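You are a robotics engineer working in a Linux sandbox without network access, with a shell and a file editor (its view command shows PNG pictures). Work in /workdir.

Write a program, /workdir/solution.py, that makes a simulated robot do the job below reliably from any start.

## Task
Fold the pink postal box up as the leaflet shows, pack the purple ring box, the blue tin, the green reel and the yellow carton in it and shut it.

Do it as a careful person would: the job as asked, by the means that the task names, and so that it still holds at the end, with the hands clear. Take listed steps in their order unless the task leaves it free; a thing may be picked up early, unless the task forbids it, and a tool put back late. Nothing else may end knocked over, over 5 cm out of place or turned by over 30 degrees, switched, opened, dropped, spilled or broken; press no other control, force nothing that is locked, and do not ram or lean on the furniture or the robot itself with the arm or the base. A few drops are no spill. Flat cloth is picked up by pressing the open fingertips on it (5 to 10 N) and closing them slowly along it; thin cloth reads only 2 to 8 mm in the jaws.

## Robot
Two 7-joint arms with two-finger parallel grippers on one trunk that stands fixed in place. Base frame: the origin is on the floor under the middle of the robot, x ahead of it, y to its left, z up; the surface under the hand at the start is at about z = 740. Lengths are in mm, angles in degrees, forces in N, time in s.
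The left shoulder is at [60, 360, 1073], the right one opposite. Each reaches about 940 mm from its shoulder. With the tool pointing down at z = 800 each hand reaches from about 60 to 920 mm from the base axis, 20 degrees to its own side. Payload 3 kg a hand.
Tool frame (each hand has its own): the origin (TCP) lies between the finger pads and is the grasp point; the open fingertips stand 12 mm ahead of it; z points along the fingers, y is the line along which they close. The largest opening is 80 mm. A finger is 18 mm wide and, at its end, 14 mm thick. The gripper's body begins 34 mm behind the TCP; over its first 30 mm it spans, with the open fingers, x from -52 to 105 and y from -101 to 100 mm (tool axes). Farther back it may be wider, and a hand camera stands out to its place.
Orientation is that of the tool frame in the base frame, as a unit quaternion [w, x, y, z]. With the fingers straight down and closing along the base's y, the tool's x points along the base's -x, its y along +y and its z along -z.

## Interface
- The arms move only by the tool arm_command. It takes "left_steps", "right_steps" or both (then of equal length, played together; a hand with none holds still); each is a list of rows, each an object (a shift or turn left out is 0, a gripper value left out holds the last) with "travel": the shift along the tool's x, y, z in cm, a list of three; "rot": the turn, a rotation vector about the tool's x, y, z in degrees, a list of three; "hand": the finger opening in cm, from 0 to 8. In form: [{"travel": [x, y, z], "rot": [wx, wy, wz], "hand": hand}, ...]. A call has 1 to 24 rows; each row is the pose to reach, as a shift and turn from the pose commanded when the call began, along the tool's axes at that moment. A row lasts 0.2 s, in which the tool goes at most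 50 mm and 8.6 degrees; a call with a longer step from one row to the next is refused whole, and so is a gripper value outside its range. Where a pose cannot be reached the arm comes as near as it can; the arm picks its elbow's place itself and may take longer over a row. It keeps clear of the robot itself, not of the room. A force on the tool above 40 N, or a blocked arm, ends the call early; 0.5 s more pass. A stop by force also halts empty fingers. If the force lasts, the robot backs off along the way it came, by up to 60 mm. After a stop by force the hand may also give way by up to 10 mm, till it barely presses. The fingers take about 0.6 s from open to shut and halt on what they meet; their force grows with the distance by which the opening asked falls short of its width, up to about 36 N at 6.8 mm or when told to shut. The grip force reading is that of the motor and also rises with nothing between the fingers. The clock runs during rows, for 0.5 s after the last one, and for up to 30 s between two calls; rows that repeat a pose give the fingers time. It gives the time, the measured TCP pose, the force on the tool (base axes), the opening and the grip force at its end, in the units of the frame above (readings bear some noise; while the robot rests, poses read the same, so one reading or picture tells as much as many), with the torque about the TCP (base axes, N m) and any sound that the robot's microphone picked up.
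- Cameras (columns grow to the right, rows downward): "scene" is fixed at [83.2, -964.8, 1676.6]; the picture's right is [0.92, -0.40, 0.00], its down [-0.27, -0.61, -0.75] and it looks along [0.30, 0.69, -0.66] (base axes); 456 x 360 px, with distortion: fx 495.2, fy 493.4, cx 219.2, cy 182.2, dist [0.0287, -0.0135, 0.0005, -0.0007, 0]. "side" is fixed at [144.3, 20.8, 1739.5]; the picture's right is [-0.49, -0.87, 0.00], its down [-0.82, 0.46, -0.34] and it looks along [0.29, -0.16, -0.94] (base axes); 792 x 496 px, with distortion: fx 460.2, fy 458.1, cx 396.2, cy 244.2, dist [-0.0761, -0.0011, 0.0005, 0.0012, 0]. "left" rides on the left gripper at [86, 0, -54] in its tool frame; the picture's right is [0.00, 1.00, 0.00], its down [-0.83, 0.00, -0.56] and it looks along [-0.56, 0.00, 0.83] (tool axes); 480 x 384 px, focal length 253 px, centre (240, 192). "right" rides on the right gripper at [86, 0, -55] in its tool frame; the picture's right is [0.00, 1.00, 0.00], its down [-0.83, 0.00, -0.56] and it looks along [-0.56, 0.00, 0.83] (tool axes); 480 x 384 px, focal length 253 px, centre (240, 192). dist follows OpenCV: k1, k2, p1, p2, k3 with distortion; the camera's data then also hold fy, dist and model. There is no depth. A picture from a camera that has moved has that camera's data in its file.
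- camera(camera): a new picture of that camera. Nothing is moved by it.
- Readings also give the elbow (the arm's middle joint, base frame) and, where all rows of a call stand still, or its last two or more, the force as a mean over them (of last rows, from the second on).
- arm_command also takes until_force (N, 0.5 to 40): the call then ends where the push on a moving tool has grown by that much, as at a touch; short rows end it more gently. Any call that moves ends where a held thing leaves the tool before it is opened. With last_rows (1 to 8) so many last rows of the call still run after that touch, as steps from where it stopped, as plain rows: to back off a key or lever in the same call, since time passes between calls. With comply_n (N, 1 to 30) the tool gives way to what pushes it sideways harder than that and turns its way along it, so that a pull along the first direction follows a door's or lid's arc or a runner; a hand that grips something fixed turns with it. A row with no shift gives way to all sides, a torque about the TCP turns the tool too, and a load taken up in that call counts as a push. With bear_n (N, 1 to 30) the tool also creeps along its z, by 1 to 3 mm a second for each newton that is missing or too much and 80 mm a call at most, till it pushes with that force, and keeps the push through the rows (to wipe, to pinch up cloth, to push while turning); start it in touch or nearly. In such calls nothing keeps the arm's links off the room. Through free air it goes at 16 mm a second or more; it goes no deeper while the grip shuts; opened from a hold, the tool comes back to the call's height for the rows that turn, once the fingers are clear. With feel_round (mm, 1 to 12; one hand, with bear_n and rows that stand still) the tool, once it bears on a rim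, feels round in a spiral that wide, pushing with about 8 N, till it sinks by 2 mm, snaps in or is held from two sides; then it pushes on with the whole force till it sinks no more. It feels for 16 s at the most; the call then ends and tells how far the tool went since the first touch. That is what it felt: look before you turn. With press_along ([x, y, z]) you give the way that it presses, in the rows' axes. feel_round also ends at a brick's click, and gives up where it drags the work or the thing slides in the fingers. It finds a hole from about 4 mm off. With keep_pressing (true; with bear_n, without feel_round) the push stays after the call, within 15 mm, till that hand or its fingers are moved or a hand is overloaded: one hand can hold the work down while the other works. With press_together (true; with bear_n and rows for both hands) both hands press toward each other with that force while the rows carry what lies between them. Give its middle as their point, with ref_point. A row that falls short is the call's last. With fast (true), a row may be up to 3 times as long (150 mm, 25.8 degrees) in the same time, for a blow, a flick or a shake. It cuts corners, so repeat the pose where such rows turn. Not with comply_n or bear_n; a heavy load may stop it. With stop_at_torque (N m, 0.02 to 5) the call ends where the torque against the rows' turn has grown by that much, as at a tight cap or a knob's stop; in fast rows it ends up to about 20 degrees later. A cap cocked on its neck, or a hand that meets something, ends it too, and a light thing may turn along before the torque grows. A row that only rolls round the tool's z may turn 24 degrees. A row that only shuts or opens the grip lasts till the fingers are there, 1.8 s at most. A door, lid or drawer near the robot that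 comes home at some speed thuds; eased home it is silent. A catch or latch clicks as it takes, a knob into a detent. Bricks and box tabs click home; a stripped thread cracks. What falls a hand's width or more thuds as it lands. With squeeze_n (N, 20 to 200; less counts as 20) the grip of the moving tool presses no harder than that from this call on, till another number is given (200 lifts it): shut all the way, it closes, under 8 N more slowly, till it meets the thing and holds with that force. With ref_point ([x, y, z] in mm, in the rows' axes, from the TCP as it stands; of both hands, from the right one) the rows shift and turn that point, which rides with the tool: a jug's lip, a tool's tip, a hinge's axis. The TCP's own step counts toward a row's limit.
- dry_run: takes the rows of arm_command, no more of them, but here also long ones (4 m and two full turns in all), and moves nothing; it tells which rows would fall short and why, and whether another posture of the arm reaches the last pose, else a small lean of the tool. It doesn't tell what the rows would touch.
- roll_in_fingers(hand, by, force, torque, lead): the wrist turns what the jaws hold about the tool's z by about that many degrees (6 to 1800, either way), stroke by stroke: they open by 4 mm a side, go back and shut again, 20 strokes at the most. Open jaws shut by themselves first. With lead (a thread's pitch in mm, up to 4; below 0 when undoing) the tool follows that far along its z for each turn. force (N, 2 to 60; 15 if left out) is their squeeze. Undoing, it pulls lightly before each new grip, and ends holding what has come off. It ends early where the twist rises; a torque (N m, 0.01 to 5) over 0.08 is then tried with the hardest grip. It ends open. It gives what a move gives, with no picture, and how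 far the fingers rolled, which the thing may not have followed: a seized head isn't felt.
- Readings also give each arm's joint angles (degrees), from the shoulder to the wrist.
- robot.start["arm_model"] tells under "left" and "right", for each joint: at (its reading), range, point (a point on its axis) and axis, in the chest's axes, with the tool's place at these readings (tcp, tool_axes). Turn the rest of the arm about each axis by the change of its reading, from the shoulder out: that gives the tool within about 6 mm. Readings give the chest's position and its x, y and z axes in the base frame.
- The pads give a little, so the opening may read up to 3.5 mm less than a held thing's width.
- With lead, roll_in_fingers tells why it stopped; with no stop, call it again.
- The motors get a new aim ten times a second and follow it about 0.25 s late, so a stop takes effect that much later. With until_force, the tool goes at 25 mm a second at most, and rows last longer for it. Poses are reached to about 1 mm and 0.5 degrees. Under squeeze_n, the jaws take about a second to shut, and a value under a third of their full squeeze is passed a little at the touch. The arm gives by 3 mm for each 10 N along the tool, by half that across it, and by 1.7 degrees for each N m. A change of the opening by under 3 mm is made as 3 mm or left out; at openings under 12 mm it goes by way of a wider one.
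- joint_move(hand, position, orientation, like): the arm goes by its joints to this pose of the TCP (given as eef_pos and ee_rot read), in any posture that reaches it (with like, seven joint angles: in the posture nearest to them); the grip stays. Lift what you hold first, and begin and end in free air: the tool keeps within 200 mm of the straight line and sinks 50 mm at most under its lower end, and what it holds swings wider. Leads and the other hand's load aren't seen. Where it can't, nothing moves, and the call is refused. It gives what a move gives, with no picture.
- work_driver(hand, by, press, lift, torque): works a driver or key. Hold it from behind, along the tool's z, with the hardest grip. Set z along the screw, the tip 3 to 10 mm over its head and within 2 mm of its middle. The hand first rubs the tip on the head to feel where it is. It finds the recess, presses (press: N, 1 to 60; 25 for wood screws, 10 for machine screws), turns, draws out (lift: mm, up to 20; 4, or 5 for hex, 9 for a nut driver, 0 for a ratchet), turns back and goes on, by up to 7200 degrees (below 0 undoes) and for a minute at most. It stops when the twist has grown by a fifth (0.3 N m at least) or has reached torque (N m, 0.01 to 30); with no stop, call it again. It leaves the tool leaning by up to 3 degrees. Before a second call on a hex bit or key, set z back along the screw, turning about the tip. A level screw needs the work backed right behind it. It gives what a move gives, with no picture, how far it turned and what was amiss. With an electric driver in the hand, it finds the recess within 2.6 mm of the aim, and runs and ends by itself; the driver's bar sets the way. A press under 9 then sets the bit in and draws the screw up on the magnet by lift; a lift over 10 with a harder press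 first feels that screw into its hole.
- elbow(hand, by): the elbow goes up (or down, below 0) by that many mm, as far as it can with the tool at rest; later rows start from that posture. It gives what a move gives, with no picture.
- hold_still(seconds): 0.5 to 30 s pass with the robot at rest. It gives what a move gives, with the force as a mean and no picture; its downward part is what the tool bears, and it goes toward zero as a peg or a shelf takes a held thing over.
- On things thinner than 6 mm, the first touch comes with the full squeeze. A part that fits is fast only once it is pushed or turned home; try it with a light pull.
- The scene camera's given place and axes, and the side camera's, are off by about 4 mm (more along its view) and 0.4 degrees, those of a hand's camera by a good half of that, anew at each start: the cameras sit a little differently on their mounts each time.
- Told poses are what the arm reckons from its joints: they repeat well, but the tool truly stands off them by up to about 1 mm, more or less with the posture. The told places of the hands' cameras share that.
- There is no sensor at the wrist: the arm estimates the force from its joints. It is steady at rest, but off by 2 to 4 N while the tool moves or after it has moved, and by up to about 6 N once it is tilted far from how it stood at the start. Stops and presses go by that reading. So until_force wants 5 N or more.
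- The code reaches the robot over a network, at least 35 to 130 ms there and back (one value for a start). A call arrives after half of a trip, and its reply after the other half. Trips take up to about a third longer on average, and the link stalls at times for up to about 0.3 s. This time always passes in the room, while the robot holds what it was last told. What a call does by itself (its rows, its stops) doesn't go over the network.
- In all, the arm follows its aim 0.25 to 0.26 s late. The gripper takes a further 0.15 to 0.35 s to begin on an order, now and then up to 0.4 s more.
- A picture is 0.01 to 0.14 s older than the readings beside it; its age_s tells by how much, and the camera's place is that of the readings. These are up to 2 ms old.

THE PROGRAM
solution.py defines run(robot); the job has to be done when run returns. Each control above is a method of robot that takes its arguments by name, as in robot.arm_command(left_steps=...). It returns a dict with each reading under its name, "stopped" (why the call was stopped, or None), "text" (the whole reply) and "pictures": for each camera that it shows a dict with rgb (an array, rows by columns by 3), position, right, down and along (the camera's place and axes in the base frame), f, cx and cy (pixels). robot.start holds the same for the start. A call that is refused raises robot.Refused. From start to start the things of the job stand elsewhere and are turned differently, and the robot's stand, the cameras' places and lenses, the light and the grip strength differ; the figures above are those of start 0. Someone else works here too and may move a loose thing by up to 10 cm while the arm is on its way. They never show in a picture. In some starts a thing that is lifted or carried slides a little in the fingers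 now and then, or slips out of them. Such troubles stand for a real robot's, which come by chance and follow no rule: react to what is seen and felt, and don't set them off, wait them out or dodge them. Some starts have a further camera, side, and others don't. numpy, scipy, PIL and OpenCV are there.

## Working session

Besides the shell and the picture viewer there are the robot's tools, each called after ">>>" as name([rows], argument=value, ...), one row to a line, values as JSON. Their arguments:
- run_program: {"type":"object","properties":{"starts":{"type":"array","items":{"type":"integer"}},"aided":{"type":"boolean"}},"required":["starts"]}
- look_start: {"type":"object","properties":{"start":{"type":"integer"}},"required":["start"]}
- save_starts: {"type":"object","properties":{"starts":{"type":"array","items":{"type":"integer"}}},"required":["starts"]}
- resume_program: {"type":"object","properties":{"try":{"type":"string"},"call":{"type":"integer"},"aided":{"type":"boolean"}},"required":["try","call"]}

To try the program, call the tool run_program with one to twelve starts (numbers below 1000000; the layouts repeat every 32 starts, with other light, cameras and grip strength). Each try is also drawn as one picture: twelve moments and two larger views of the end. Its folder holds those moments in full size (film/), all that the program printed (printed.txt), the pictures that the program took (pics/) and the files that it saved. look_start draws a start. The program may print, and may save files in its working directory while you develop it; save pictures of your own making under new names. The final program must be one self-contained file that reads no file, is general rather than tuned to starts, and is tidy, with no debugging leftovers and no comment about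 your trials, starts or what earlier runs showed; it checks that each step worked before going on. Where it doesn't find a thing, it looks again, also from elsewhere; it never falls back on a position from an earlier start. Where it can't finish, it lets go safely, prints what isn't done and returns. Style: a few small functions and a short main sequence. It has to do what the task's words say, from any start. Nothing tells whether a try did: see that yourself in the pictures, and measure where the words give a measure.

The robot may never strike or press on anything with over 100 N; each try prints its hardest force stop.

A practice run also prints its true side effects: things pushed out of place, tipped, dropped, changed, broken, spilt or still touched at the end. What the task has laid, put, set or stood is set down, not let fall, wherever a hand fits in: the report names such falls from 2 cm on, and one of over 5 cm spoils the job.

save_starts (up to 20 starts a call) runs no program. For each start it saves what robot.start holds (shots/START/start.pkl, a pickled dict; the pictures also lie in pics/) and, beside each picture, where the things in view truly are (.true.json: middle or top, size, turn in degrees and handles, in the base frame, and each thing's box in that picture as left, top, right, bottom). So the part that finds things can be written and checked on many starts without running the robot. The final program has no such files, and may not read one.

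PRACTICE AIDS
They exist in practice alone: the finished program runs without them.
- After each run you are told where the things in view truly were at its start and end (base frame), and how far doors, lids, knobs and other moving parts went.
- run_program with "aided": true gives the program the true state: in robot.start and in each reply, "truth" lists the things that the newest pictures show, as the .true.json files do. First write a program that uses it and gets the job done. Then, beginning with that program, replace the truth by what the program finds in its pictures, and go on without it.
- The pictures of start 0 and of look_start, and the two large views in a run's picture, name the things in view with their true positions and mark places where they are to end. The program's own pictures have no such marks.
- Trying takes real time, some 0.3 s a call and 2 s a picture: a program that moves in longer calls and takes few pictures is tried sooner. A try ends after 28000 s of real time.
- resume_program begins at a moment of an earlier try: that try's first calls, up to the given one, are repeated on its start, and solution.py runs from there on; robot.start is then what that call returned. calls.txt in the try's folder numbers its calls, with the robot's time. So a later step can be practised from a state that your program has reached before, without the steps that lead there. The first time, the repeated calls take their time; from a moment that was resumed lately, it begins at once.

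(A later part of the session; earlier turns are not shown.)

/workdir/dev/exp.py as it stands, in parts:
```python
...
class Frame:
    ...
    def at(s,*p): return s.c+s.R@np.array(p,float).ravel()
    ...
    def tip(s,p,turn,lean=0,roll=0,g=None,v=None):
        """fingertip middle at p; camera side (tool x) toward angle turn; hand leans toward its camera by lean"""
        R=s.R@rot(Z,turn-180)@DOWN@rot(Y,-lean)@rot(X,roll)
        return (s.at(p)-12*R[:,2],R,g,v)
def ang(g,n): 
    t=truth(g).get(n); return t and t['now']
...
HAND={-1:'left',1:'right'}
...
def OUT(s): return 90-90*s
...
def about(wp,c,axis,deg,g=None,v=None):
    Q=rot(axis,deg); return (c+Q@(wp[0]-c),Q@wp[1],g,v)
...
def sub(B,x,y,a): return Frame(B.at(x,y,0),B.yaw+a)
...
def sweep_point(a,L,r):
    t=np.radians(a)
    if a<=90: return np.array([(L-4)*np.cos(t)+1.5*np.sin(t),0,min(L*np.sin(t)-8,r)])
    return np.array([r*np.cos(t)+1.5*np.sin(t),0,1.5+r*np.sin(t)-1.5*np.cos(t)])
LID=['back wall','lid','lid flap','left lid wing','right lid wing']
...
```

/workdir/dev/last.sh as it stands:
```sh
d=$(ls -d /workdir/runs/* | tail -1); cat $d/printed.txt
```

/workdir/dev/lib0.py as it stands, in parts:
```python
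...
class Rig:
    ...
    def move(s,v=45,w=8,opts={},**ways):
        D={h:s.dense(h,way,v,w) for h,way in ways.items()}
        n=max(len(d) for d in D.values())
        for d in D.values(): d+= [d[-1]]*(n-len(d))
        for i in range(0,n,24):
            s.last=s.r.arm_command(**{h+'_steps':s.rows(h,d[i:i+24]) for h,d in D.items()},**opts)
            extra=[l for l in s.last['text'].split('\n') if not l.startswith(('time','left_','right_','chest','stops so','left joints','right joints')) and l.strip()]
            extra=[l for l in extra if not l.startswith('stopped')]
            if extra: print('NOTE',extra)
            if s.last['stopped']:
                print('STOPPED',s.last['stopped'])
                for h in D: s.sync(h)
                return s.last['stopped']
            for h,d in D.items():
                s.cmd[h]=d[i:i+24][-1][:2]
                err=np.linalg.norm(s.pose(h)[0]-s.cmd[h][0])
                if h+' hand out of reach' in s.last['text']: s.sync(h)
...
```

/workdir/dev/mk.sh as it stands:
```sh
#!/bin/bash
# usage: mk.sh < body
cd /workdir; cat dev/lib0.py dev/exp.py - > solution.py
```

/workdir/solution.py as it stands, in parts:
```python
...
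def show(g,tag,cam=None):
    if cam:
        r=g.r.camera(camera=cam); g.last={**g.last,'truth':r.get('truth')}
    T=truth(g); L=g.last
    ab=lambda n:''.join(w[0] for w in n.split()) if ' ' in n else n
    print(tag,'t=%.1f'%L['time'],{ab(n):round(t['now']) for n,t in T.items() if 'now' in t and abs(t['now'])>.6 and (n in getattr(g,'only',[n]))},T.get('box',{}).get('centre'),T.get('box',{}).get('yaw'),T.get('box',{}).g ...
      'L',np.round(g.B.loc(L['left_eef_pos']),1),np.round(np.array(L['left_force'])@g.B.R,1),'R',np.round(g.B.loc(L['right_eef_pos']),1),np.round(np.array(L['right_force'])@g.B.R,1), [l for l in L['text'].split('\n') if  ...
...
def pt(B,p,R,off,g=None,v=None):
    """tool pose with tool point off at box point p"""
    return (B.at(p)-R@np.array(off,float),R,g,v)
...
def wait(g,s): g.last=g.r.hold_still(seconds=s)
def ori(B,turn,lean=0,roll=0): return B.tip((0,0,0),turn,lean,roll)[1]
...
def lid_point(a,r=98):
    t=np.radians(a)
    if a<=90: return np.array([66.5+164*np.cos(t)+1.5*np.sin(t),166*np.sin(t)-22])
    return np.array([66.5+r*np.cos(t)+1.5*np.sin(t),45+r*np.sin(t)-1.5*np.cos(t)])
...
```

View /workdir/pics/m.png

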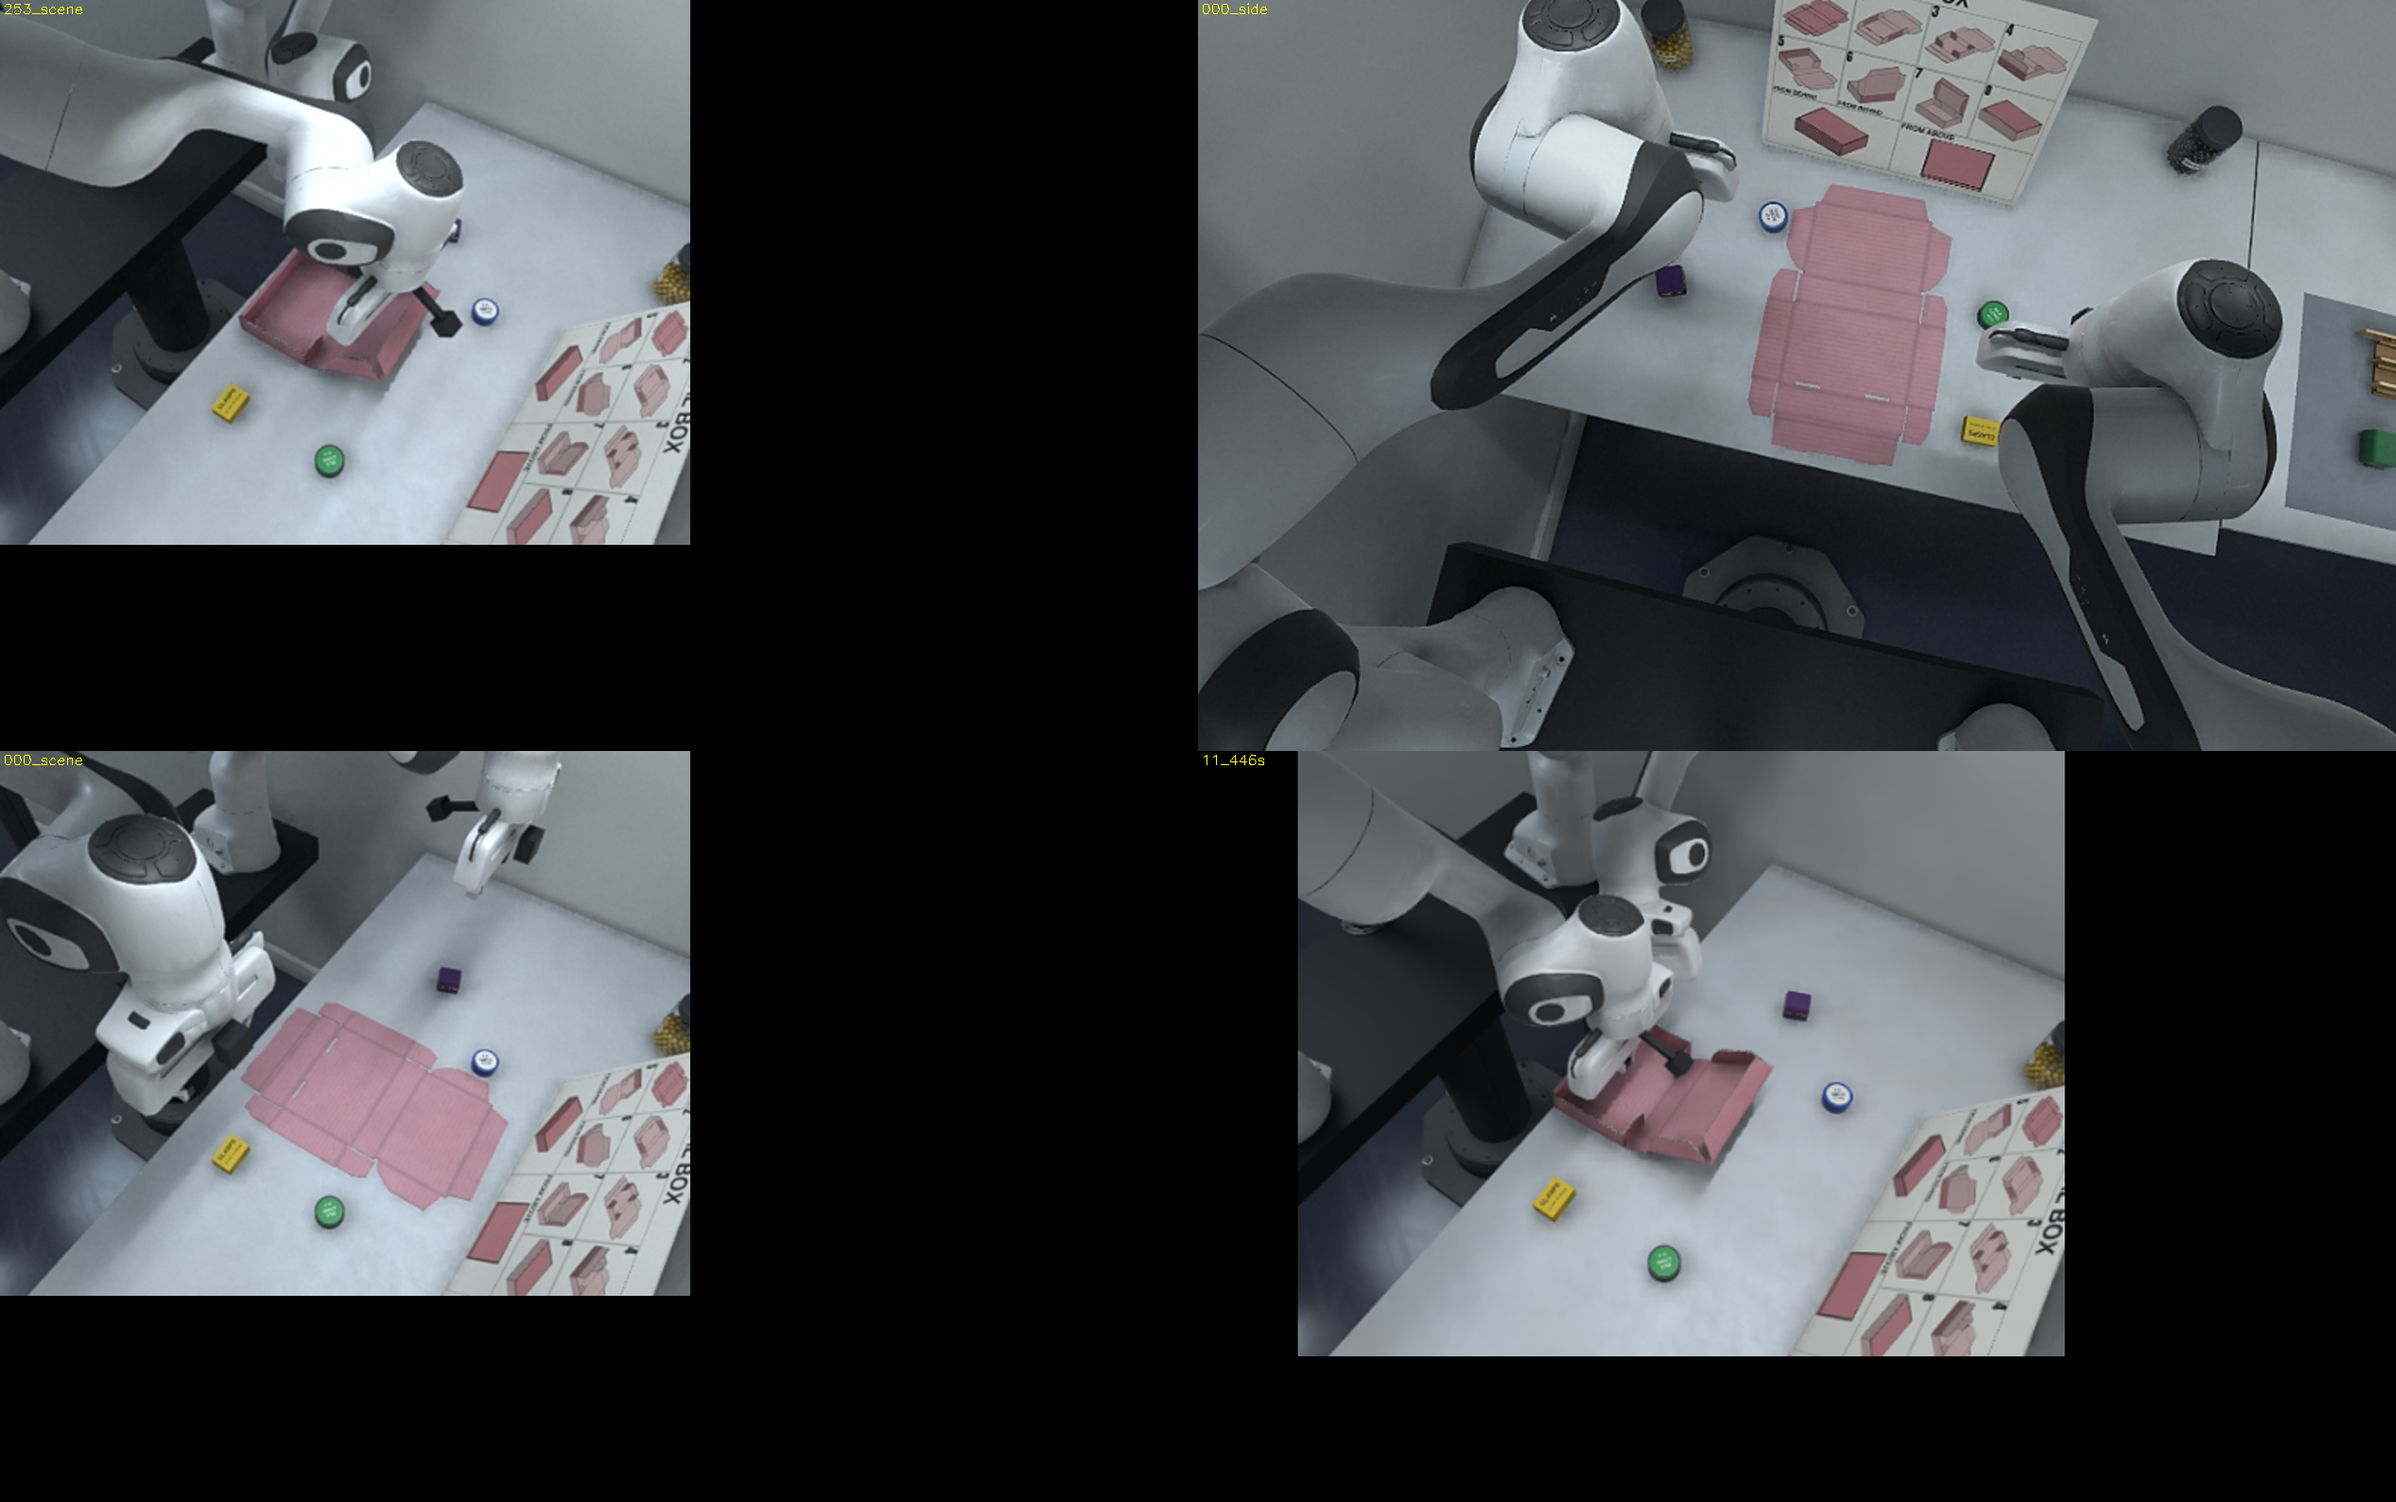

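```bash
cd /workdir; cat > dev/wall.py <<'E'
import sys; sys.path.insert(0,'dev')
from cam import *
print(open('dev/cam.py').read())
E
python dev/wall.py; dev/mk.sh <<'E'
def run(robot):
    g=Rig(robot); B=g.B=Frame((495,-23,740),-88); g.only=LID
    def el(t): print(t,g.last['left_elbow'],g.last['left_joint angles'],g.last['right_elbow'])
    el('0')
    g.move(left=[B.tip((-140,-60,120),135,0,g=0)]); el('135')
    g.move(left=[B.tip((-140,-60,120),180,0,g=0)]); el('180')
    g.move(left=[B.tip((-140,-60,120),225,0,g=0)]); el('225')
    g.move(left=[B.tip((-140,-60,120),225,15,g=0)]); el('225/15')
    g.last=robot.elbow(hand='left',by=60); el('up'); print(g.last['text'][:300])
    g.move(left=[B.tip((-140,-60,120),225,25,g=0)]); el('225/25')
    g.last=robot.elbow(hand='left',by=60); el('up')
    g.move(left=[B.tip((-120,-60,100),225,35,g=0)]); el('225/35')
E
```

```text
import numpy as np, cv2, json, pickle
def load(path):
    d=json.load(open(path[:-4]+'.json')); d={k:(np.array(v) if isinstance(v,list) else v) for k,v in d.items()}
    d['rgb']=cv2.imread(path)[:,:,::-1].copy(); return d
def ray(p,uv):
    K=np.array([[p['f'],0,p['cx']],[0,p.get('fy',p['f']),p['cy']],[0,0,1]])
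    n=cv2.undistortPoints(np.array(uv,float).reshape(-1,1,2),K,np.array(p.get('dist',np.zeros(5)),float)).reshape(-1,2)
    return n[:,:1]*p['right']+n[:,1:]*p['down']+p['along']
def onz(p,uv,z):
    d=ray(p,uv); return p['position']+d*((z-p['position'][2])/d[:,2:])
def proj(p,P):
    P=np.array(P,float).reshape(-1,3)-p['position']; c=np.stack([P@p['right'],P@p['down'],P@p['along']],1)
    x,y=c[:,0]/c[:,2],c[:,1]/c[:,2]; k=p.get('dist',np.zeros(5)); r=x*x+y*y; s=1+k[0]*r+k[1]*r*r
    xd=x*s+2*k[2]*x*y+k[3]*(r+2*x*x); yd=y*s+k[2]*(r+2*y*y)+2*k[3]*x*y
    return np.stack([xd*p['f']+p['cx'],yd*p.get('fy',p['f'])+p['cy']],1)
def tri(obs):
    A=np.zeros((3,3));b=np.zeros(3)
    for p,uv in obs:
        d=ray(p,uv)[0]; d/=np.linalg.norm(d); M=np.eye(3)-np.outer(d,d); A+=M; b+=M@p['position']
    return np.linalg.solve(A,b)
```

>>> resume_program(try="035_start22", call=191, aided=true)

```text
start 22: the program ran to its end; ended at 420 s after 8 calls; force stops 0; side effects: none; picture: runs/037_start22/film.png
truly, at the start (base frame, mm): pink postal box middle [580.0, -26.0, 741.0], turned -88.0 degrees; purple ring box middle [626.0, 265.0, 755.0], turned -69.0 degrees; pink postal box inside top [581.0, -26.0, 743.0], turned -88.0 degrees; blue tin middle [763.0, 136.0, 751.0], turned -147.0 degrees; green reel middle [684.0, -227.0, 750.0], turned -128.0 degrees; yellow carton middle [505.0, -239.0, 751.0], turned 91.0 degrees; pink postal box right front ear middle [494.0, -147.0, 741.0], turned to -0.0 degrees (shut 90.0, open 0.0); pink postal box right side middle [584.0, -144.0, 741.0], turned to 0.0 degrees (shut 90.0, open 0.0); pink postal box left back ear middle [662.0, 96.0, 741.0], turned to 0.0 degrees (shut 90.0, open 0.0); pink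 postal box left side middle [575.0, 92.0, 741.0], turned to 0.0 degrees (shut 90.0, open 0.0); pink postal box left lid wing middle [749.0, 89.0, 741.0], turned to 0.0 degrees (shut 90.0, open 0.0); pink postal box right back ear middle [672.0, -140.0, 741.0], turned to 0.0 degrees (shut 90.0, open 0.0); pink postal box left front ear middle [485.0, 88.0, 741.0], turned to -0.0 degrees (shut 90.0, open 0.0); pink postal box front wall middle [491.0, -29.0, 741.0], turned to -0.0 degrees (shut 90.0, open 0.0); pink postal box wall top middle [467.0, -30.0, 741.0], turned to -0.0 degrees (shut 90.0, open 0.0); pink postal box inner wall middle [442.0, -31.0, 741.0], turned to 0.0 degrees (shut 90.0, open 0.0)
truly, at the end (base frame, mm): pink postal box middle [495.0, -23.0, 741.0], turned -88.0 degrees; purple ring box middle [626.0, 265.0, 755.0], turned -69.0 degrees; pink postal box inside top [497.0, -23.0, 743.0], turned -88.0 degrees; blue tin middle [763.0, 136.0, 751.0], turned -147.0 degrees; green reel middle [684.0, -227.0, 750.0], turned -128.0 degrees; yellow carton middle [505.0, -239.0, 751.0], turned 91.0 degrees; pink postal box left front ear middle [429.0, 44.0, 763.0], turned to 89.6 degrees (shut 90.0, open 0.0); pink postal box left side middle [492.0, 73.0, 763.0], turned to 90.4 degrees (shut 90.0, open 0.0); pink postal box wall top middle [431.0, -25.0, 785.0], turned to 86.4 degrees (shut 90.0, open 0.0); pink postal box right lid wing middle [642.0, -108.0, 817.0], turned to 98.4 degrees (shut 90.0, open 0.0); pink postal box inner wall middle [435.0, -25.0, 764.0], turned to 92.7 degrees (shut 90.0, open 0.0); pink postal box front wall middle [428.0, -25.0, 763.0], turned to 89.3 degrees (shut 90.0, open 0.0); pink postal box left back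 ear middle [556.0, 51.0, 763.0], turned to 89.1 degrees (shut 90.0, open 0.0); pink postal box right back ear middle [561.0, -94.0, 763.0], turned to 88.2 degrees (shut 90.0, open 0.0); pink postal box right side middle [498.0, -120.0, 763.0], turned to 88.9 degrees (shut 90.0, open 0.0); pink postal box left lid wing middle [637.0, 71.0, 817.0], turned to 98.3 degrees (shut 90.0, open 0.0)
truly, parts that move: pink postal box right front ear turns from 90 (shut) to 0 (open) degrees: -0 at the start, -0 to -0 on the way, -0 at the end; pink postal box right side turns from 90 (shut) to 0 (open) degrees: 0 at the start, 0 to 88.9 on the way, 88.9 at the end; pink postal box left back ear turns from 90 (shut) to 0 (open) degrees: 0 at the start, 0 to 89.1 on the way, 89.1 at the end; pink postal box left side turns from 90 (shut) to 0 (open) degrees: 0 at the start, 0 to 90.4 on the way, 90.4 at the end; pink postal box left lid wing turns from 90 (shut) to 0 (open) degrees: 0 at the start, 0 to 98.3 on the way, 98.3 at the end; pink postal box right back ear turns from 90 (shut) to 0 (open) degrees: 0 at the start, 0 to 88.2 on the way, 88.2 at the end; pink postal box left front ear turns from 90 (shut) to 0 (open) degrees: -0 at the start, -0 to 89.6 on the way, 89.6 at the end; pink postal box front wall turns from 90 (shut) to 0 (open) degrees: -0 at the start, -0 to 89.3 on the way, 89.3 at the end
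0 [240.9, 336.2, 1344.1] [-9.3, 21.5, 40.3, 139.2, -78.0, 23.6, -78.4] [225.1, -335.0, 1352.9]
135 [175.0, 344.0, 1378.0] [-30.5, 9.5, 61.4, 147.8, -17.6, 28.6, -86.6] [225.1, -335.0, 1352.9]
180 [168.0, 332.0, 1380.1] [-22.0, 7.5, 53.7, 147.9, -12.8, 28.4, -44.8] [225.1, -335.0, 1352.9]
225 [163.0, 325.0, 1381.0] [-15.2, 6.3, 47.3, 148.0, -9.6, 28.1, -2.1] [225.1, -335.0, 1352.9]
225/15 [152.0, 324.0, 1384.1] [-17.9, 4.2, 49.4, 157.6, -3.5, 5.3, -8.2] [225.1, -335.0, 1352.9]
up [152.0, 324.0, 1384.1] [-17.9, 4.2, 49.4, 157.5, -3.5, 5.5, -8.2] [225.1, -335.0, 1352.9]
time: 416.7
left_eef_pos: [427.9, 116.5, 872.7]
left_ee_rot: [0.118, 0.361, 0.924, -0.046]
left_force: [-0.3, -3.1, 0.1]
left_wrist_torque: [0.49, 0.03, 0.32]
left_opening: 0.0
left_gripper_force: 32.8
left_joint angles: [-17.9, 4.2, 49.4, 157.5, -3.5, 5.5, -8.2]
left_elbow: [152.0, 324.0, 1384.1]
l
225/25 [168.9, 327.0, 1378.9] [-13.1, 7.2, 43.3, 162.4, -4.4, -11.8, -9.3] [225.1, -335.0, 1352.9]
up [168.9, 327.0, 1378.9] [-13.0, 7.1, 43.2, 162.4, -4.3, -11.8, -9.3] [225.1, -335.0, 1352.9]
225/35 [223.8, 306.1, 1350.1] [5.2, 18.4, 28.2, 162.3, 2.5, -32.8, -15.8] [225.1, -335.0, 1352.9]
```

```bash
cd /workdir
dev/mk.sh <<'E'
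def run(robot):
    g=Rig(robot); B=g.B=Frame((495,-23,740),-88); g.only=LID
    G=lambda B,z,w,v=None:B.tip((-96.5,0,z),90,0,g=w,v=v)
    g.move(left=[G(B,70,24),G(B,20,24,15)],right=[B.tip((250,0,150),0)]); g.move(left=[G(B,20,0)]*4)
    g.move(left=[G(Frame((495+45*k,-23,740),-88+88*k),20.5,0,20) for k in np.linspace(0,1,12)])
    B=g.B=Frame((540,-23,740),0)
    g.move(left=[G(B,20,24)]*4+[G(B,80,24,20)]); show(g,'turned','scene')
    H=lambda z,v=None:pt(B,(0,-65,z),ori(B,270,35),(9,0,12),0,v)
    P=lambda yz,lean=0,v=12:pt(B,(0,*yz),ori(B,90,lean),(-9,0,12),0,v)
    g.move(right=[H(80)],left=[P((0,170),0,40),P((222,170),20,40),P((222,75),20,25)]); show(g,'0','scene')
    g.move(right=[H(54,8),H(43,2)]); show(g,'held')
    for aa in ((36,45,55),(65,75),(90,105),(120,135),(145,)):
        g.move(left=[P(lid_point(a),np.interp(a,(50,90),(20,5))) for a in aa]); show(g,'%d'%aa[-1],'scene')
    g.move(right=[H(56,6),pt(B,(0,-90,56),ori(B,270,35),(9,0,12),0,15),pt(B,(0,-85,30),ori(B,270,25),(-9,0,12),0,15),pt(B,(0,-69,30),ori(B,270,25),(-9,0,12),0,5)])
    for aa in ((155,),(162,),(168,),(174,),(180,),(183,),(186,)):
        g.move(left=[P(lid_point(a),5,5) for a in aa]); show(g,'%d'%aa[-1],'scene')
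    wait(g,2)
    g.move(left=[P(lid_point(a),5,3) for a in (180,170)]); show(g,'170')
    g.move(left=[P(lid_point(a),5,8) for a in (150,)]); show(g,'150','scene')
E
sed -i "s/if extra: print('NOTE',extra)/extra=[l for l in extra if not l.startswith('hardest')]\n            if extra: print('NOTE',extra)/" dev/lib0.py solution.py
```

```text
(no output)
```

>>> resume_program(try="035_start22", call=191, aided=true)

```text
start 22: the program ran to its end; ended at 450 s after 38 calls; force stops 0; side effects: postal front is still touched; postal lid is still touched; picture: runs/038_start22/film.png
truly, at the start (base frame, mm): pink postal box middle [580.0, -26.0, 741.0], turned -88.0 degrees; purple ring box middle [626.0, 265.0, 755.0], turned -69.0 degrees; pink postal box inside top [581.0, -26.0, 743.0], turned -88.0 degrees; blue tin middle [763.0, 136.0, 751.0], turned -147.0 degrees; green reel middle [684.0, -227.0, 750.0], turned -128.0 degrees; yellow carton middle [505.0, -239.0, 751.0], turned 91.0 degrees; pink postal box right front ear middle [494.0, -147.0, 741.0], turned to -0.0 degrees (shut 90.0, open 0.0); pink postal box right side middle [584.0, -144.0, 741.0], turned to 0.0 degrees (shut 90.0, open 0.0); pink postal box left back ear middle [662.0, 96.0, 741.0], turned to 0.0 degrees (shut 90.0, open 0.0); pink postal box left side middle [575.0, 92.0, 741.0], turned to 0.0 degrees (shut 90.0, open 0.0); pink postal box left lid wing middle [749.0, 89.0, 741.0], turned to 0.0 degrees (shut 90.0, open 0.0); pink postal box right back ear middle [672.0, -140.0, 741.0], turned to 0.0 degrees (shut 90.0, open 0.0); pink postal box left front ear middle [485.0, 88.0, 741.0], turned to -0.0 degrees (shut 90.0, open 0.0); pink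 postal box front wall middle [491.0, -29.0, 741.0], turned to -0.0 degrees (shut 90.0, open 0.0); pink postal box wall top middle [467.0, -30.0, 741.0], turned to -0.0 degrees (shut 90.0, open 0.0); pink postal box inner wall middle [442.0, -31.0, 741.0], turned to 0.0 degrees (shut 90.0, open 0.0)
truly, at the end (base frame, mm): pink postal box middle [541.0, -23.0, 742.0], turned 0.0 degrees; purple ring box middle [626.0, 265.0, 755.0], turned -69.0 degrees; pink postal box inside top [541.0, -22.0, 744.0], turned 0.0 degrees; blue tin middle [763.0, 136.0, 751.0], turned -147.0 degrees; green reel middle [684.0, -227.0, 750.0], turned -128.0 degrees; yellow carton middle [505.0, -239.0, 751.0], turned 91.0 degrees; pink postal box wall top middle [541.0, -87.0, 785.0], turned to 86.7 degrees (shut 90.0, open 0.0); pink postal box front wall middle [541.0, -90.0, 763.0], turned to 89.3 degrees (shut 90.0, open 0.0); pink postal box inner wall middle [541.0, -83.0, 764.0], turned to 92.4 degrees (shut 90.0, open 0.0); pink postal box lid middle [541.0, -9.0, 821.0], turned to 54.7 degrees (shut 90.0, open 0.0); pink postal box lid flap middle [541.0, -67.0, 839.0], turned to 99.2 degrees (shut 90.0, open 0.0); pink postal box left front ear middle [472.0, -87.0, 763.0], turned to 89.6 degrees (shut 90.0, open 0.0); pink postal box left lid wing middle [451.0, -20.0, 809.0], turned to 98.2 degrees (shut 90.0, open 0.0); pink postal box right lid wing middle [631.0, -19.0, 809.0], turned to 98.3 degrees (shut 90.0, open 0.0); pink postal box back wall middle [541.0, 43.0, 765.0], turned to 90.6 degrees (shut 90.0, open 0.0); pink postal box left side middle [445.0, -24.0, 764.0], turned to 90.4 degrees (shut 90.0, open 0.0)
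truly, parts that move: pink postal box right front ear turns from 90 (shut) to 0 (open) degrees: -0 at the start, -0 to -0 on the way, -0 at the end; pink postal box right side turns from 90 (shut) to 0 (open) degrees: 0 at the start, 0 to 88.9 on the way, 88.9 at the end; pink postal box left back ear turns from 90 (shut) to 0 (open) degrees: 0 at the start, 0 to 89.1 on the way, 89.1 at the end; pink postal box left side turns from 90 (shut) to 0 (open) degrees: 0 at the start, 0 to 90.4 on the way, 90.4 at the end; pink postal box left lid wing turns from 90 (shut) to 0 (open) degrees: 0 at the start, 0 to 98.3 on the way, 98.2 at the end; pink postal box right back ear turns from 90 (shut) to 0 (open) degrees: 0 at the start, 0 to 88.2 on the way, 88.2 at the end; pink postal box left front ear turns from 90 (shut) to 0 (open) degrees: -0 at the start, -0 to 89.6 on the way, 89.6 at the end; pink postal box front wall turns from 90 (shut) to 0 (open) degrees: -0 at the start, -0 to 89.9 on the way, 89.3 at the end
0] 0.0 1 L [  0.7  -3.4 112.7] [-0.6 -2.   0.8] R [  0.1 -82.4  37.4] [ 0.5 -1.6 -1.6] []
NOTE ['left hand out of reach, approached as far as the arm can: row 1 (row 1: the arm would meet the other arm; short by 5.0 mm and 0.0 degrees)']
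168 t=440.3 {'lid': 55, 'lf': 99, 'llw': 98, 'rlw': 98, 'bw': 91} [541.0, -23.0, 742.0] 0.0 1 L [  0.7  -3.4 112.7] [-0.8 -1.9  0.8] R [  0.1 -82.4  37.4] [ 0.6 -1.5 -1.6] []
NOTE ['left hand out of reach, approached as far as the arm can: row 1 (row 1: the arm would meet the other arm; short by 5.0 mm and 0.0 degrees)']
174 t=441.3 {'lid': 55, 'lf': 99, 'llw': 98, 'rlw': 98, 'bw': 91} [541.0, -23.0, 742.0] 0.0 1 L [  0.7  -3.4 112.7] [-0.5 -2.   0.8] R [  0.1 -82.4  37.4] [ 0.7 -1.5 -1.6] []
NOTE ['left hand out of reach, approached as far as the arm can: row 1 (row 1: the arm would meet the other arm; short by 5.0 mm and 0.0 degrees)']
180 t=442.3 {'lid': 55, 'lf': 99, 'llw': 98, 'rlw': 98, 'bw': 91} [541.0, -23.0, 742.0] 0.0 1 L [  0.7  -3.4 112.6] [-0.9 -2.   0.7] R [  0.1 -82.4  37.4] [ 0.6 -1.6 -1.7] []
NOTE ['left hand out of reach, approached as far as the arm can: row 1 (row 1: the arm would meet the other arm; short by 4.0 mm and 0.0 degrees)']
183 t=443.3 {'lid': 55, 'lf': 99, 'llw': 98, 'rlw': 98, 'bw': 91} [541.0, -23.0, 742.0] 0.0 1 L [  0.7  -3.4 112.7] [-0.8 -1.8  0.8] R [  0.1 -82.4  37.4] [ 0.8 -1.5 -1.7] []
NOTE ['left hand out of reach, approached as far as the arm can: row 1 (row 1: the arm would meet the other arm; short by 5.0 mm and 0.0 degrees)']
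186 t=444.3 {'lid': 55, 'lf': 99, 'llw': 98, 'rlw': 98, 'bw': 91} [541.0, -23.0, 742.0] 0.0 1 L [  0.7  -3.4 112.6] [-0.7 -1.9  0.7] R [  0.1 -82.4  37.4] [ 0.6 -1.6 -1.6] []
NOTE ['left hand out of reach, approached as far as the arm can: row 2 (row 2: the arm would meet the other arm; short by 6.0 mm and 0.0 degrees)']
NOTE ['left hand out of reach, approached as far as the arm can: row 1 (row 1: the arm would meet the other arm; short by 44.0 mm and 0.0 degrees)']
170 t=448.9 {'lid': 55, 'lf': 99, 'llw': 98, 'rlw': 98, 'bw': 91} [541.0, -23.0, 742.0] 0.0 1 L [  0.7  -3.4 112.7] [-0.7 -1.9  1. ] R [  0.1 -82.4  37.4] [ 0.8 -1.6 -1.6] []
NOTE ['left hand out of reach, approached as far as the arm can: row 1 (row 1: the arm would meet the other arm; short by 8.0 mm and 0.0 degrees)']
150 t=449.8 {'lid': 55, 'lf': 99, 'llw': 98, 'rlw': 98, 'bw': 91} [541.0, -23.0, 742.0] 0.0 1 L [  0.7  -3.4 112.7] [-0.7 -1.8  1. ] R [  0.1 -82.4  37.4] [ 0.6 -1.6 -1.6] []
```

```bash
cd /workdir; bash dev/last.sh | cut -c1-200 | head -12
```

```text
turned t=418.2 {'llw': 98, 'bw': 36} [540.0, -23.0, 741.0] 0.0 0 L [-96.1   0.5  92. ] [ 0.6 -3.2 -0.3] R [ -36.1 -250.   161.7] [-0.9  0.8 -0.8] []
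0 t=421.9 {'lf': 99, 'rlw': 98, 'llw': 98} [540.0, -23.0, 741.0] 0.0 0 L [ -0.6 233.8  84.4] [-0.4 -3.1  0.5] R [ -0.5 -64.4  95.5] [-2.1  0.2 -2.3] []
held t=424.6 {'lf': 99, 'rlw': 98, 'llw': 98} [540.0, -23.0, 741.0] 0.0 0 L [ -0.6 234.3  84. ] [ 0.  -3.2  0. ] R [ -0.6 -63.8  61. ] [-2.  -0.3  7.6] []
55 t=426.9 {'lf': 99, 'lid': 2, 'rlw': 98, 'llw': 98} [540.0, -24.0, 741.0] 0.0 0 L [ -0.1 174.9 124.4] [0.7 0.7 1. ] R [ -0.2 -64.3  61.1] [-2.  -0.6  7. ] []
75 t=428.9 {'lf': 99, 'lid': 5, 'llw': 98, 'rlw': 98} [540.0, -24.0, 742.0] 0.0 0 L [ -0.1 121.6 149.4] [-1.3 -2.  -0.1] R [ -0.1 -64.4  61.2] [-1.9 -0.9  7.2] []
105 t=431.0 {'lf': 99, 'lid': 12, 'llw': 98, 'rlw': 98} [540.0, -24.0, 743.0] 0.0 1 L [  0.3  52.4 151. ] [-1.7 -1.6  0.7] R [ -0.1 -64.9  61.5] [-2.1 -2.   7.6] []
135 t=433.0 {'lid': 44, 'lf': 99, 'llw': 98, 'rlw': 98, 'bw': 91} [541.0, -24.0, 742.0] 0.0 0 L [  0.    8.7 126.7] [-1.2 -1.6  2. ] R [  0.3 -64.4  61.2] [-1.4 -0.6  7.4] []
145 t=434.2 {'lid': 54, 'lf': 99, 'llw': 98, 'rlw': 98, 'bw': 91} [541.0, -24.0, 742.0] 0.0 0 L [  0.1  -2.9 113.4] [ 0.2 -1.8  1.7] R [  0.3 -64.5  61.2] [-1.5 -0.7  7.6] []
NOTE ['left hand out of reach, approached as far as the arm can: row 1 (row 1: the arm would meet the other arm; short by 3.0 mm and 0.0 degrees)']
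155 t=438.4 {'lid': 55, 'lf': 99, 'llw': 98, 'rlw': 98, 'bw': 91} [541.0, -23.0, 742.0] 0.0 1 L [  0.7  -3.4 112.6] [-0.6 -1.9  0.8] R [  0.1 -82.4  37.4] [ 0.6 -1.8 -1.6] []
NOTE ['left hand out of reach, approached as far as the arm can: row 1 (row 1: the arm would meet the other arm; short by 5.0 mm and 0.0 degrees)']
162 t=439.4 {'lid': 55, 'lf': 99, 'llw': 98, 'rlw': 98, 'bw': 91} [541.0, -23.0, 742.0] 0.0 1 L [  0.7  -3.4 112.7] [-0.6 -2.   0.8] R [  0.1 -82.4  37.4] [ 0.5 -1.6 -1.6] []
```

```bash
cd /workdir; dev/mk.sh <<'E'
def run(robot):
    g=Rig(robot); B=g.B=Frame((495,-23,740),-88); g.only=LID
    G=lambda B,z,w,v=None:B.tip((-96.5,0,z),90,0,g=w,v=v)
    g.move(left=[G(B,70,24),G(B,20,24,15)],right=[B.tip((250,0,150),0)]); g.move(left=[G(B,20,0)]*4)
    g.move(left=[G(Frame((495+45*k,-23,740),-88+88*k),20.5,0,20) for k in np.linspace(0,1,12)])
    B=g.B=Frame((540,-23,740),0)
    g.move(left=[G(B,20,24)]*4+[G(B,80,24,20)])
    H=lambda z,v=None:pt(B,(0,-65,z),ori(B,270,38),(9,0,12),0,v)
    P=lambda yz,lean=0,v=12:pt(B,(0,*yz),ori(B,90,lean),(-9,0,12),0,v)
    g.move(right=[H(80)],left=[P((0,170),0,40),P((222,170),20,40),P((222,75),20,25)])
    g.move(right=[H(54,8),H(43,2)])
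    g.move(left=[P(lid_point(a),np.interp(a,(50,90),(20,12))) for a in (36,45,55,65,75,90,105,120,135,145)]); show(g,'145','scene')
    g.move(right=[H(56,6),pt(B,(0,-170,70),ori(B,270,30),(9,0,12),0,25)])
    for aa in ((155,),(162,),(168,),(174,),(180,),(183,),(186,)):
        g.move(left=[P(lid_point(a),8,5) for a in aa]); show(g,'%d'%aa[-1],'scene')
    wait(g,2)
    g.move(left=[P(lid_point(a),8,3) for a in (180,170)]); show(g,'170')
    g.move(left=[P(lid_point(a),8,8) for a in (150,)]); show(g,'150','scene')
E
```

```text
(no output)
```

>>> resume_program(try="035_start22", call=191, aided=true)

```text
start 22: the program ran to its end; ended at 450 s after 28 calls; force stops 0; side effects: postal lid is still touched; picture: runs/039_start22/film.png
truly, at the start (base frame, mm): pink postal box middle [580.0, -26.0, 741.0], turned -88.0 degrees; purple ring box middle [626.0, 265.0, 755.0], turned -69.0 degrees; pink postal box inside top [581.0, -26.0, 743.0], turned -88.0 degrees; blue tin middle [763.0, 136.0, 751.0], turned -147.0 degrees; green reel middle [684.0, -227.0, 750.0], turned -128.0 degrees; yellow carton middle [505.0, -239.0, 751.0], turned 91.0 degrees; pink postal box right front ear middle [494.0, -147.0, 741.0], turned to -0.0 degrees (shut 90.0, open 0.0); pink postal box right side middle [584.0, -144.0, 741.0], turned to 0.0 degrees (shut 90.0, open 0.0); pink postal box left back ear middle [662.0, 96.0, 741.0], turned to 0.0 degrees (shut 90.0, open 0.0); pink postal box left side middle [575.0, 92.0, 741.0], turned to 0.0 degrees (shut 90.0, open 0.0); pink postal box left lid wing middle [749.0, 89.0, 741.0], turned to 0.0 degrees (shut 90.0, open 0.0); pink postal box right back ear middle [672.0, -140.0, 741.0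], turned to 0.0 degrees (shut 90.0, open 0.0); pink postal box left front ear middle [485.0, 88.0, 741.0], turned to -0.0 degrees (shut 90.0, open 0.0); pink postal box front wall middle [491.0, -29.0, 741.0], turned to -0.0 degrees (shut 90.0, open 0.0); pink postal box wall top middle [467.0, -30.0, 741.0], turned to -0.0 degrees (shut 90.0, open 0.0); pink postal box inner wall middle [442.0, -31.0, 741.0], turned to 0.0 degrees (shut 90.0, open 0.0)
truly, at the end (base frame, mm): pink postal box middle [540.0, -46.0, 741.0], turned 0.0 degrees; purple ring box middle [626.0, 265.0, 755.0], turned -69.0 degrees; pink postal box inside top [540.0, -45.0, 743.0], turned 0.0 degrees; blue tin middle [763.0, 136.0, 751.0], turned -147.0 degrees; green reel middle [684.0, -227.0, 750.0], turned -128.0 degrees; yellow carton middle [505.0, -239.0, 751.0], turned 91.0 degrees; pink postal box lid middle [540.0, -22.0, 820.0], turned to 63.9 degrees (shut 90.0, open 0.0); pink postal box lid flap middle [540.0, -80.0, 840.0], turned to 99.1 degrees (shut 90.0, open 0.0); pink postal box wall top middle [540.0, -110.0, 785.0], turned to 86.4 degrees (shut 90.0, open 0.0); pink postal box left lid wing middle [450.0, -33.0, 809.0], turned to 98.2 degrees (shut 90.0, open 0.0); pink postal box right lid wing middle [630.0, -34.0, 809.0], turned to 98.3 degrees (shut 90.0, open 0.0); pink postal box back wall middle [540.0, 24.0, 763.0], turned to 80.4 degrees (shut 90.0, open 0.0); pink postal box front wall middle [540.0, -113.0, 763.0], turned to 89.3 degrees (shut 90.0, open 0.0); pink postal box inner wall middle [540.0, -106.0, 764.0], turned to 92.7 degrees (shut 90.0, open 0.0); pink postal box left back ear middle [468.0, 18.0, 763.0], turned to 89.3 degrees (shut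 90.0, open 0.0); pink postal box right back ear middle [613.0, 17.0, 763.0], turned to 88.8 degrees (shut 90.0, open 0.0)
truly, parts that move: pink postal box right front ear turns from 90 (shut) to 0 (open) degrees: -0 at the start, -0 to -0 on the way, -0 at the end; pink postal box right side turns from 90 (shut) to 0 (open) degrees: 0 at the start, 0 to 88.9 on the way, 88.9 at the end; pink postal box left back ear turns from 90 (shut) to 0 (open) degrees: 0 at the start, 0 to 90.1 on the way, 89.3 at the end; pink postal box left side turns from 90 (shut) to 0 (open) degrees: 0 at the start, 0 to 90.4 on the way, 90.4 at the end; pink postal box left lid wing turns from 90 (shut) to 0 (open) degrees: 0 at the start, 0 to 98.3 on the way, 98.2 at the end; pink postal box right back ear turns from 90 (shut) to 0 (open) degrees: 0 at the start, 0 to 90 on the way, 88.8 at the end; pink postal box left front ear turns from 90 (shut) to 0 (open) degrees: -0 at the start, -0 to 89.9 on the way, 89.6 at the end; pink postal box front wall turns from 90 (shut) to 0 (open) degrees: -0 at the start, -0 to 90.5 on the way, 89.3 at the end
145 t=431.4 {'lid': 54, 'lf': 99, 'llw': 98, 'rlw': 98, 'bw': 91} [540.0, -23.0, 744.0] 0.0 2 L [  0.3  -1.1 112. ] [-0.2 -1.8  0.6] R [  0.3 -65.8  60.8] [-1.1 -1.6  6.9] []
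155 t=435.2 {'lid': 60, 'lf': 99, 'rlw': 98, 'llw': 98, 'bw': 91} [540.0, -35.0, 741.0] -1.0 0 L [  0.2 -11.1  99. ] [-1.2 -3.1  3.4] R [   0.  -168.2   85. ] [-0.4  1.1 -0.6] []
162 t=436.6 {'lid': 68, 'lf': 99, 'bw': 91, 'llw': 98, 'rlw': 98} [541.0, -36.0, 741.0] -1.0 0 L [  0.7 -15.3  87.5] [ 1.5 -2.6  3.3] R [   0.1 -168.2   85. ] [-0.4  1.1 -0.7] []
168 t=438.0 {'lid': 75, 'lf': 99, 'bw': 91, 'llw': 98, 'rlw': 98} [540.0, -36.0, 741.0] -1.0 0 L [  0.3 -18.2  77.7] [-0.6 -0.1  3.6] R [   0.  -168.2   85.1] [-0.4  1.1 -0.6] []
174 t=439.4 {'lid': 82, 'lf': 99, 'bw': 91, 'llw': 98, 'rlw': 98} [541.0, -36.0, 741.0] -1.0 0 L [  0.7 -20.2  67.9] [0.  1.  3.7] R [   0.  -168.2   85. ] [-0.5  1.1 -0.6] []
180 t=440.8 {'lid': 91, 'lf': 99, 'bw': 91, 'llw': 98, 'rlw': 98} [541.0, -36.0, 741.0] -1.0 0 L [  1.2 -20.8  58.1] [-0.5 -0.7  5.7] R [   0.1 -168.2   85. ] [-0.5  1.1 -0.5] []
183 t=442.0 {'lid': 93, 'lf': 99, 'bw': 91, 'llw': 98, 'rlw': 98} [541.0, -36.0, 741.0] -1.0 0 L [  0.7 -20.8  55.4] [-2.8  0.4 11.6] R [  -0.1 -168.2   85.1] [-0.4  1.1 -0.5] []
186 t=443.1 {'lid': 93, 'lf': 99, 'bw': 91, 'llw': 98, 'rlw': 98} [541.0, -36.0, 741.0] -1.0 0 L [  0.7 -20.8  55.2] [-4.   0.9 20.1] R [  -0.2 -168.1   85.2] [-0.4  1.2 -0.6] []
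170 t=448.6 {'lid': 82, 'lf': 99, 'bw': 86, 'llw': 98, 'rlw': 98} [540.0, -39.0, 741.0] -1.0 0 L [  0.2 -19.3  74.2] [-1.  -1.2  0.4] R [   0.1 -168.2   85. ] [-0.3  1.  -0.6] []
150 t=450.2 {'lid': 64, 'lf': 99, 'llw': 98, 'rlw': 98, 'bw': 80} [540.0, -46.0, 741.0] 0.0 0 L [  0.1  -7.  106.1] [ 0.2 -2.6 -0.1] R [   0.1 -168.2   85. ] [-0.3  1.1 -0.6] []
```

```bash
cd /workdir; bash dev/last.sh | cut -c1-200 | head -4;  tail -32 runs/039_start22/calls.txt | tr '\n' ';'
```

```text
145 t=431.4 {'lid': 54, 'lf': 99, 'llw': 98, 'rlw': 98, 'bw': 91} [540.0, -23.0, 744.0] 0.0 2 L [  0.3  -1.1 112. ] [-0.2 -1.8  0.6] R [  0.3 -65.8  60.8] [-1.1 -1.6  6.9] []
155 t=435.2 {'lid': 60, 'lf': 99, 'rlw': 98, 'llw': 98, 'bw': 91} [540.0, -35.0, 741.0] -1.0 0 L [  0.2 -11.1  99. ] [-1.2 -3.1  3.4] R [   0.  -168.2   85. ] [-0.4  1.1 -0.6] []
162 t=436.6 {'lid': 68, 'lf': 99, 'bw': 91, 'llw': 98, 'rlw': 98} [541.0, -36.0, 741.0] -1.0 0 L [  0.7 -15.3  87.5] [ 1.5 -2.6  3.3] R [   0.1 -168.2   85. ] [-0.4  1.1 -0.7] []
168 t=438.0 {'lid': 75, 'lf': 99, 'bw': 91, 'llw': 98, 'rlw': 98} [540.0, -36.0, 741.0] -1.0 0 L [  0.3 -18.2  77.7] [-0.6 -0.1  3.6] R [   0.  -168.2   85.1] [-0.4  1.1 -0.6] []
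188 402.7 s arm_command;189 404.6 s arm_command;190 406.4 s arm_command;191 408.9 s arm_command;192 410.9 s arm_command;193 412.8 s arm_command;194 415.8 s arm_command;195 418.2 s arm_command;196 421.7 s arm_command;197 424.3 s arm_command;198 429.8 s arm_command;199 431.4 s arm_command;200 431.5 s camera;201 433.8 s arm_command;202 435.2 s arm_command;203 435.4 s camera;204 436.6 s arm_command;205 436.8 s camera;206 438.0 s arm_command;207 438.1 s camera;208 439.4 s arm_command;209 439.5 s camera;210 440.8 s arm_command;211 440.9 s camera;212 442.0 s arm_command;213 442.1 s camera;214 443.1 s arm_command;215 443.3 s camera;216 445.9 s hold_still;217 448.6 s arm_command;218 450.2 s arm_command;219 450.3 s camera;
```

```bash
cd /workdir
cat >> dev/exp.py <<'E'
def crease_flap(g,B,top):
    H=lambda z,v=None:B.tip((-58,160,z),180,6,g=20,v=v)
    F=sub(B,55,233,90); R=ori(F,270); w=50
    P=lambda p,v=6:pt(F,p,R,(0,-w/2,12),w,v)
    g.move(left=[H(90)],right=[P((45,0,70),30)])
    g.move(left=[H(20,20),H(8,5),H(-4,2)],right=[P((45,0,15),15),P((45,0,4),4)])
    g.move(right=[P(np.maximum(sweep_point(a,35,22),(-99,0,4))) for a in [15,25,35,45,60,75]+list(np.linspace(90,top,4))]); wait(g,2); show(g,'flap')
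    g.move(right=[P(sweep_point(a,35,22),10) for a in np.linspace(top,50,4)]+[P((35,0,80),20)])
    g.move(left=[H(90,20)])
def crease_wings(g,B,top,y=183):
    Fs={s:sub(B,s*92,y,OUT(s)) for s in(1,-1)}
    P=lambda s,p,lean=0,v=6:pt(Fs[s],p,ori(Fs[s],0,lean),(-9,0,12),0,v)
    both=lambda f:g.move(**{HAND[s]:f(s) for s in(1,-1)})
    both(lambda s:[P(s,(46,0,90),v=40),P(s,(46,0,15),v=20),P(s,(46,0,1.5),v=4)])
    both(lambda s:[P(s,np.maximum(sweep_point(a,36,24),(-99,0,1.5)),np.interp(a,(90,150),(0,10))) for a in [15,25,35,45,60,75]+list(np.linspace(90,top,4))]); wait(g,2); show(g,'wings')
    both(lambda s:[P(s,sweep_point(a,36,24),5,10) for a in np.linspace(top,45,4)]+[P(s,(36,0,90),0,20)]); show(g,'off')
def rock_turn(g,B):
    G=lambda d,w,v=None:(lambda q:(q[0]-d*q[1][:,2],q[1],w,v))(B.tip((-96.5,0,20),90,-20))
    c=B.at(0,66.5,1.5); ax=B.R@[-1,0,0]; a0=ang(g,'back wall')
    g.move(left=[B.tip((-130,150,170),180),about(G(60,0),c,ax,a0,g=24),about(G(0,0),c,ax,a0,g=24,v=15)],right=[B.tip((250,0,150),0)])
    g.move(left=[about(G(0,0),c,ax,a0,g=0)]*4)
    g.move(left=[about(G(0,0),c,ax,a,v=10) for a in np.linspace(a0,0,6)])
    K=lambda B,z,w,v=None:B.tip((-96.5,0,z),90,-20,g=w,v=v)
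    g.move(left=[K(Frame(B.c+(np.array([560,-23,740])-B.c)*k,B.yaw*(1-k)),20.5,0,20) for k in np.linspace(0,1,12)])
    B=g.B=Frame((560,-23,740),0)
    g.move(left=[K(B,20,24)]*4+[K(B,80,24,20)]); show(g,'turned','scene')
def raise_lid(g,B):
    H=lambda z,v=None:pt(B,(0,-65,z),ori(B,270,38),(9,0,12),0,v)
    P=lambda yz,lean=0,v=12:pt(B,(0,*yz),ori(B,90,lean),(-9,0,12),0,v)
    g.move(right=[H(80)],left=[P((0,170),0,40),P((222,170),20,40),P((222,75),20,25)])
    g.move(right=[H(54,8),H(43,2)])
    g.move(left=[P(lid_point(a,80),np.interp(a,(50,90),(20,15))) for a in (36,45,55,65,75,90,105,120,135,145)]); show(g,'145','scene')
E
dev/mk.sh <<'E'
def run(robot):
    g=Rig(robot); B=g.B=Frame((501.5,-25,740),-87.7); g.only=LID; show(g,'0','right')
    crease_flap(g,B,155); crease_wings(g,B,125); rock_turn(g,B); B=g.B; raise_lid(g,B)
    P=lambda yz,lean=0,v=12:pt(B,(0,*yz),ori(B,90,lean),(-9,0,12),0,v)
    T=lambda y,z,v=5:pt(B,(0,y,z),ori(B,270,42),(-9,0,12),0,v)
    g.move(right=[T(-52,66),T(-80,60,10)]); show(g,'ready','scene')
    for a,y in ((155,-75),(161,-62),(162,-56),(168,-57)):
        g.move(left=[P(lid_point(a,80),15,5)],right=[T(y,62)]); show(g,'%d'%a,'scene')
    g.move(right=[T(-170,80,20)])
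    for a in (174,180,183,187):
        g.move(left=[P(lid_point(a,80),12,5)]); show(g,'%d'%a,'scene')
    wait(g,2)
    g.move(left=[P(lid_point(a,80),12,3) for a in (180,170)]); show(g,'170')
    g.move(left=[P(lid_point(a,80),12,8) for a in (150,)]); show(g,'150','scene')
E
```

```text
(no output)
```

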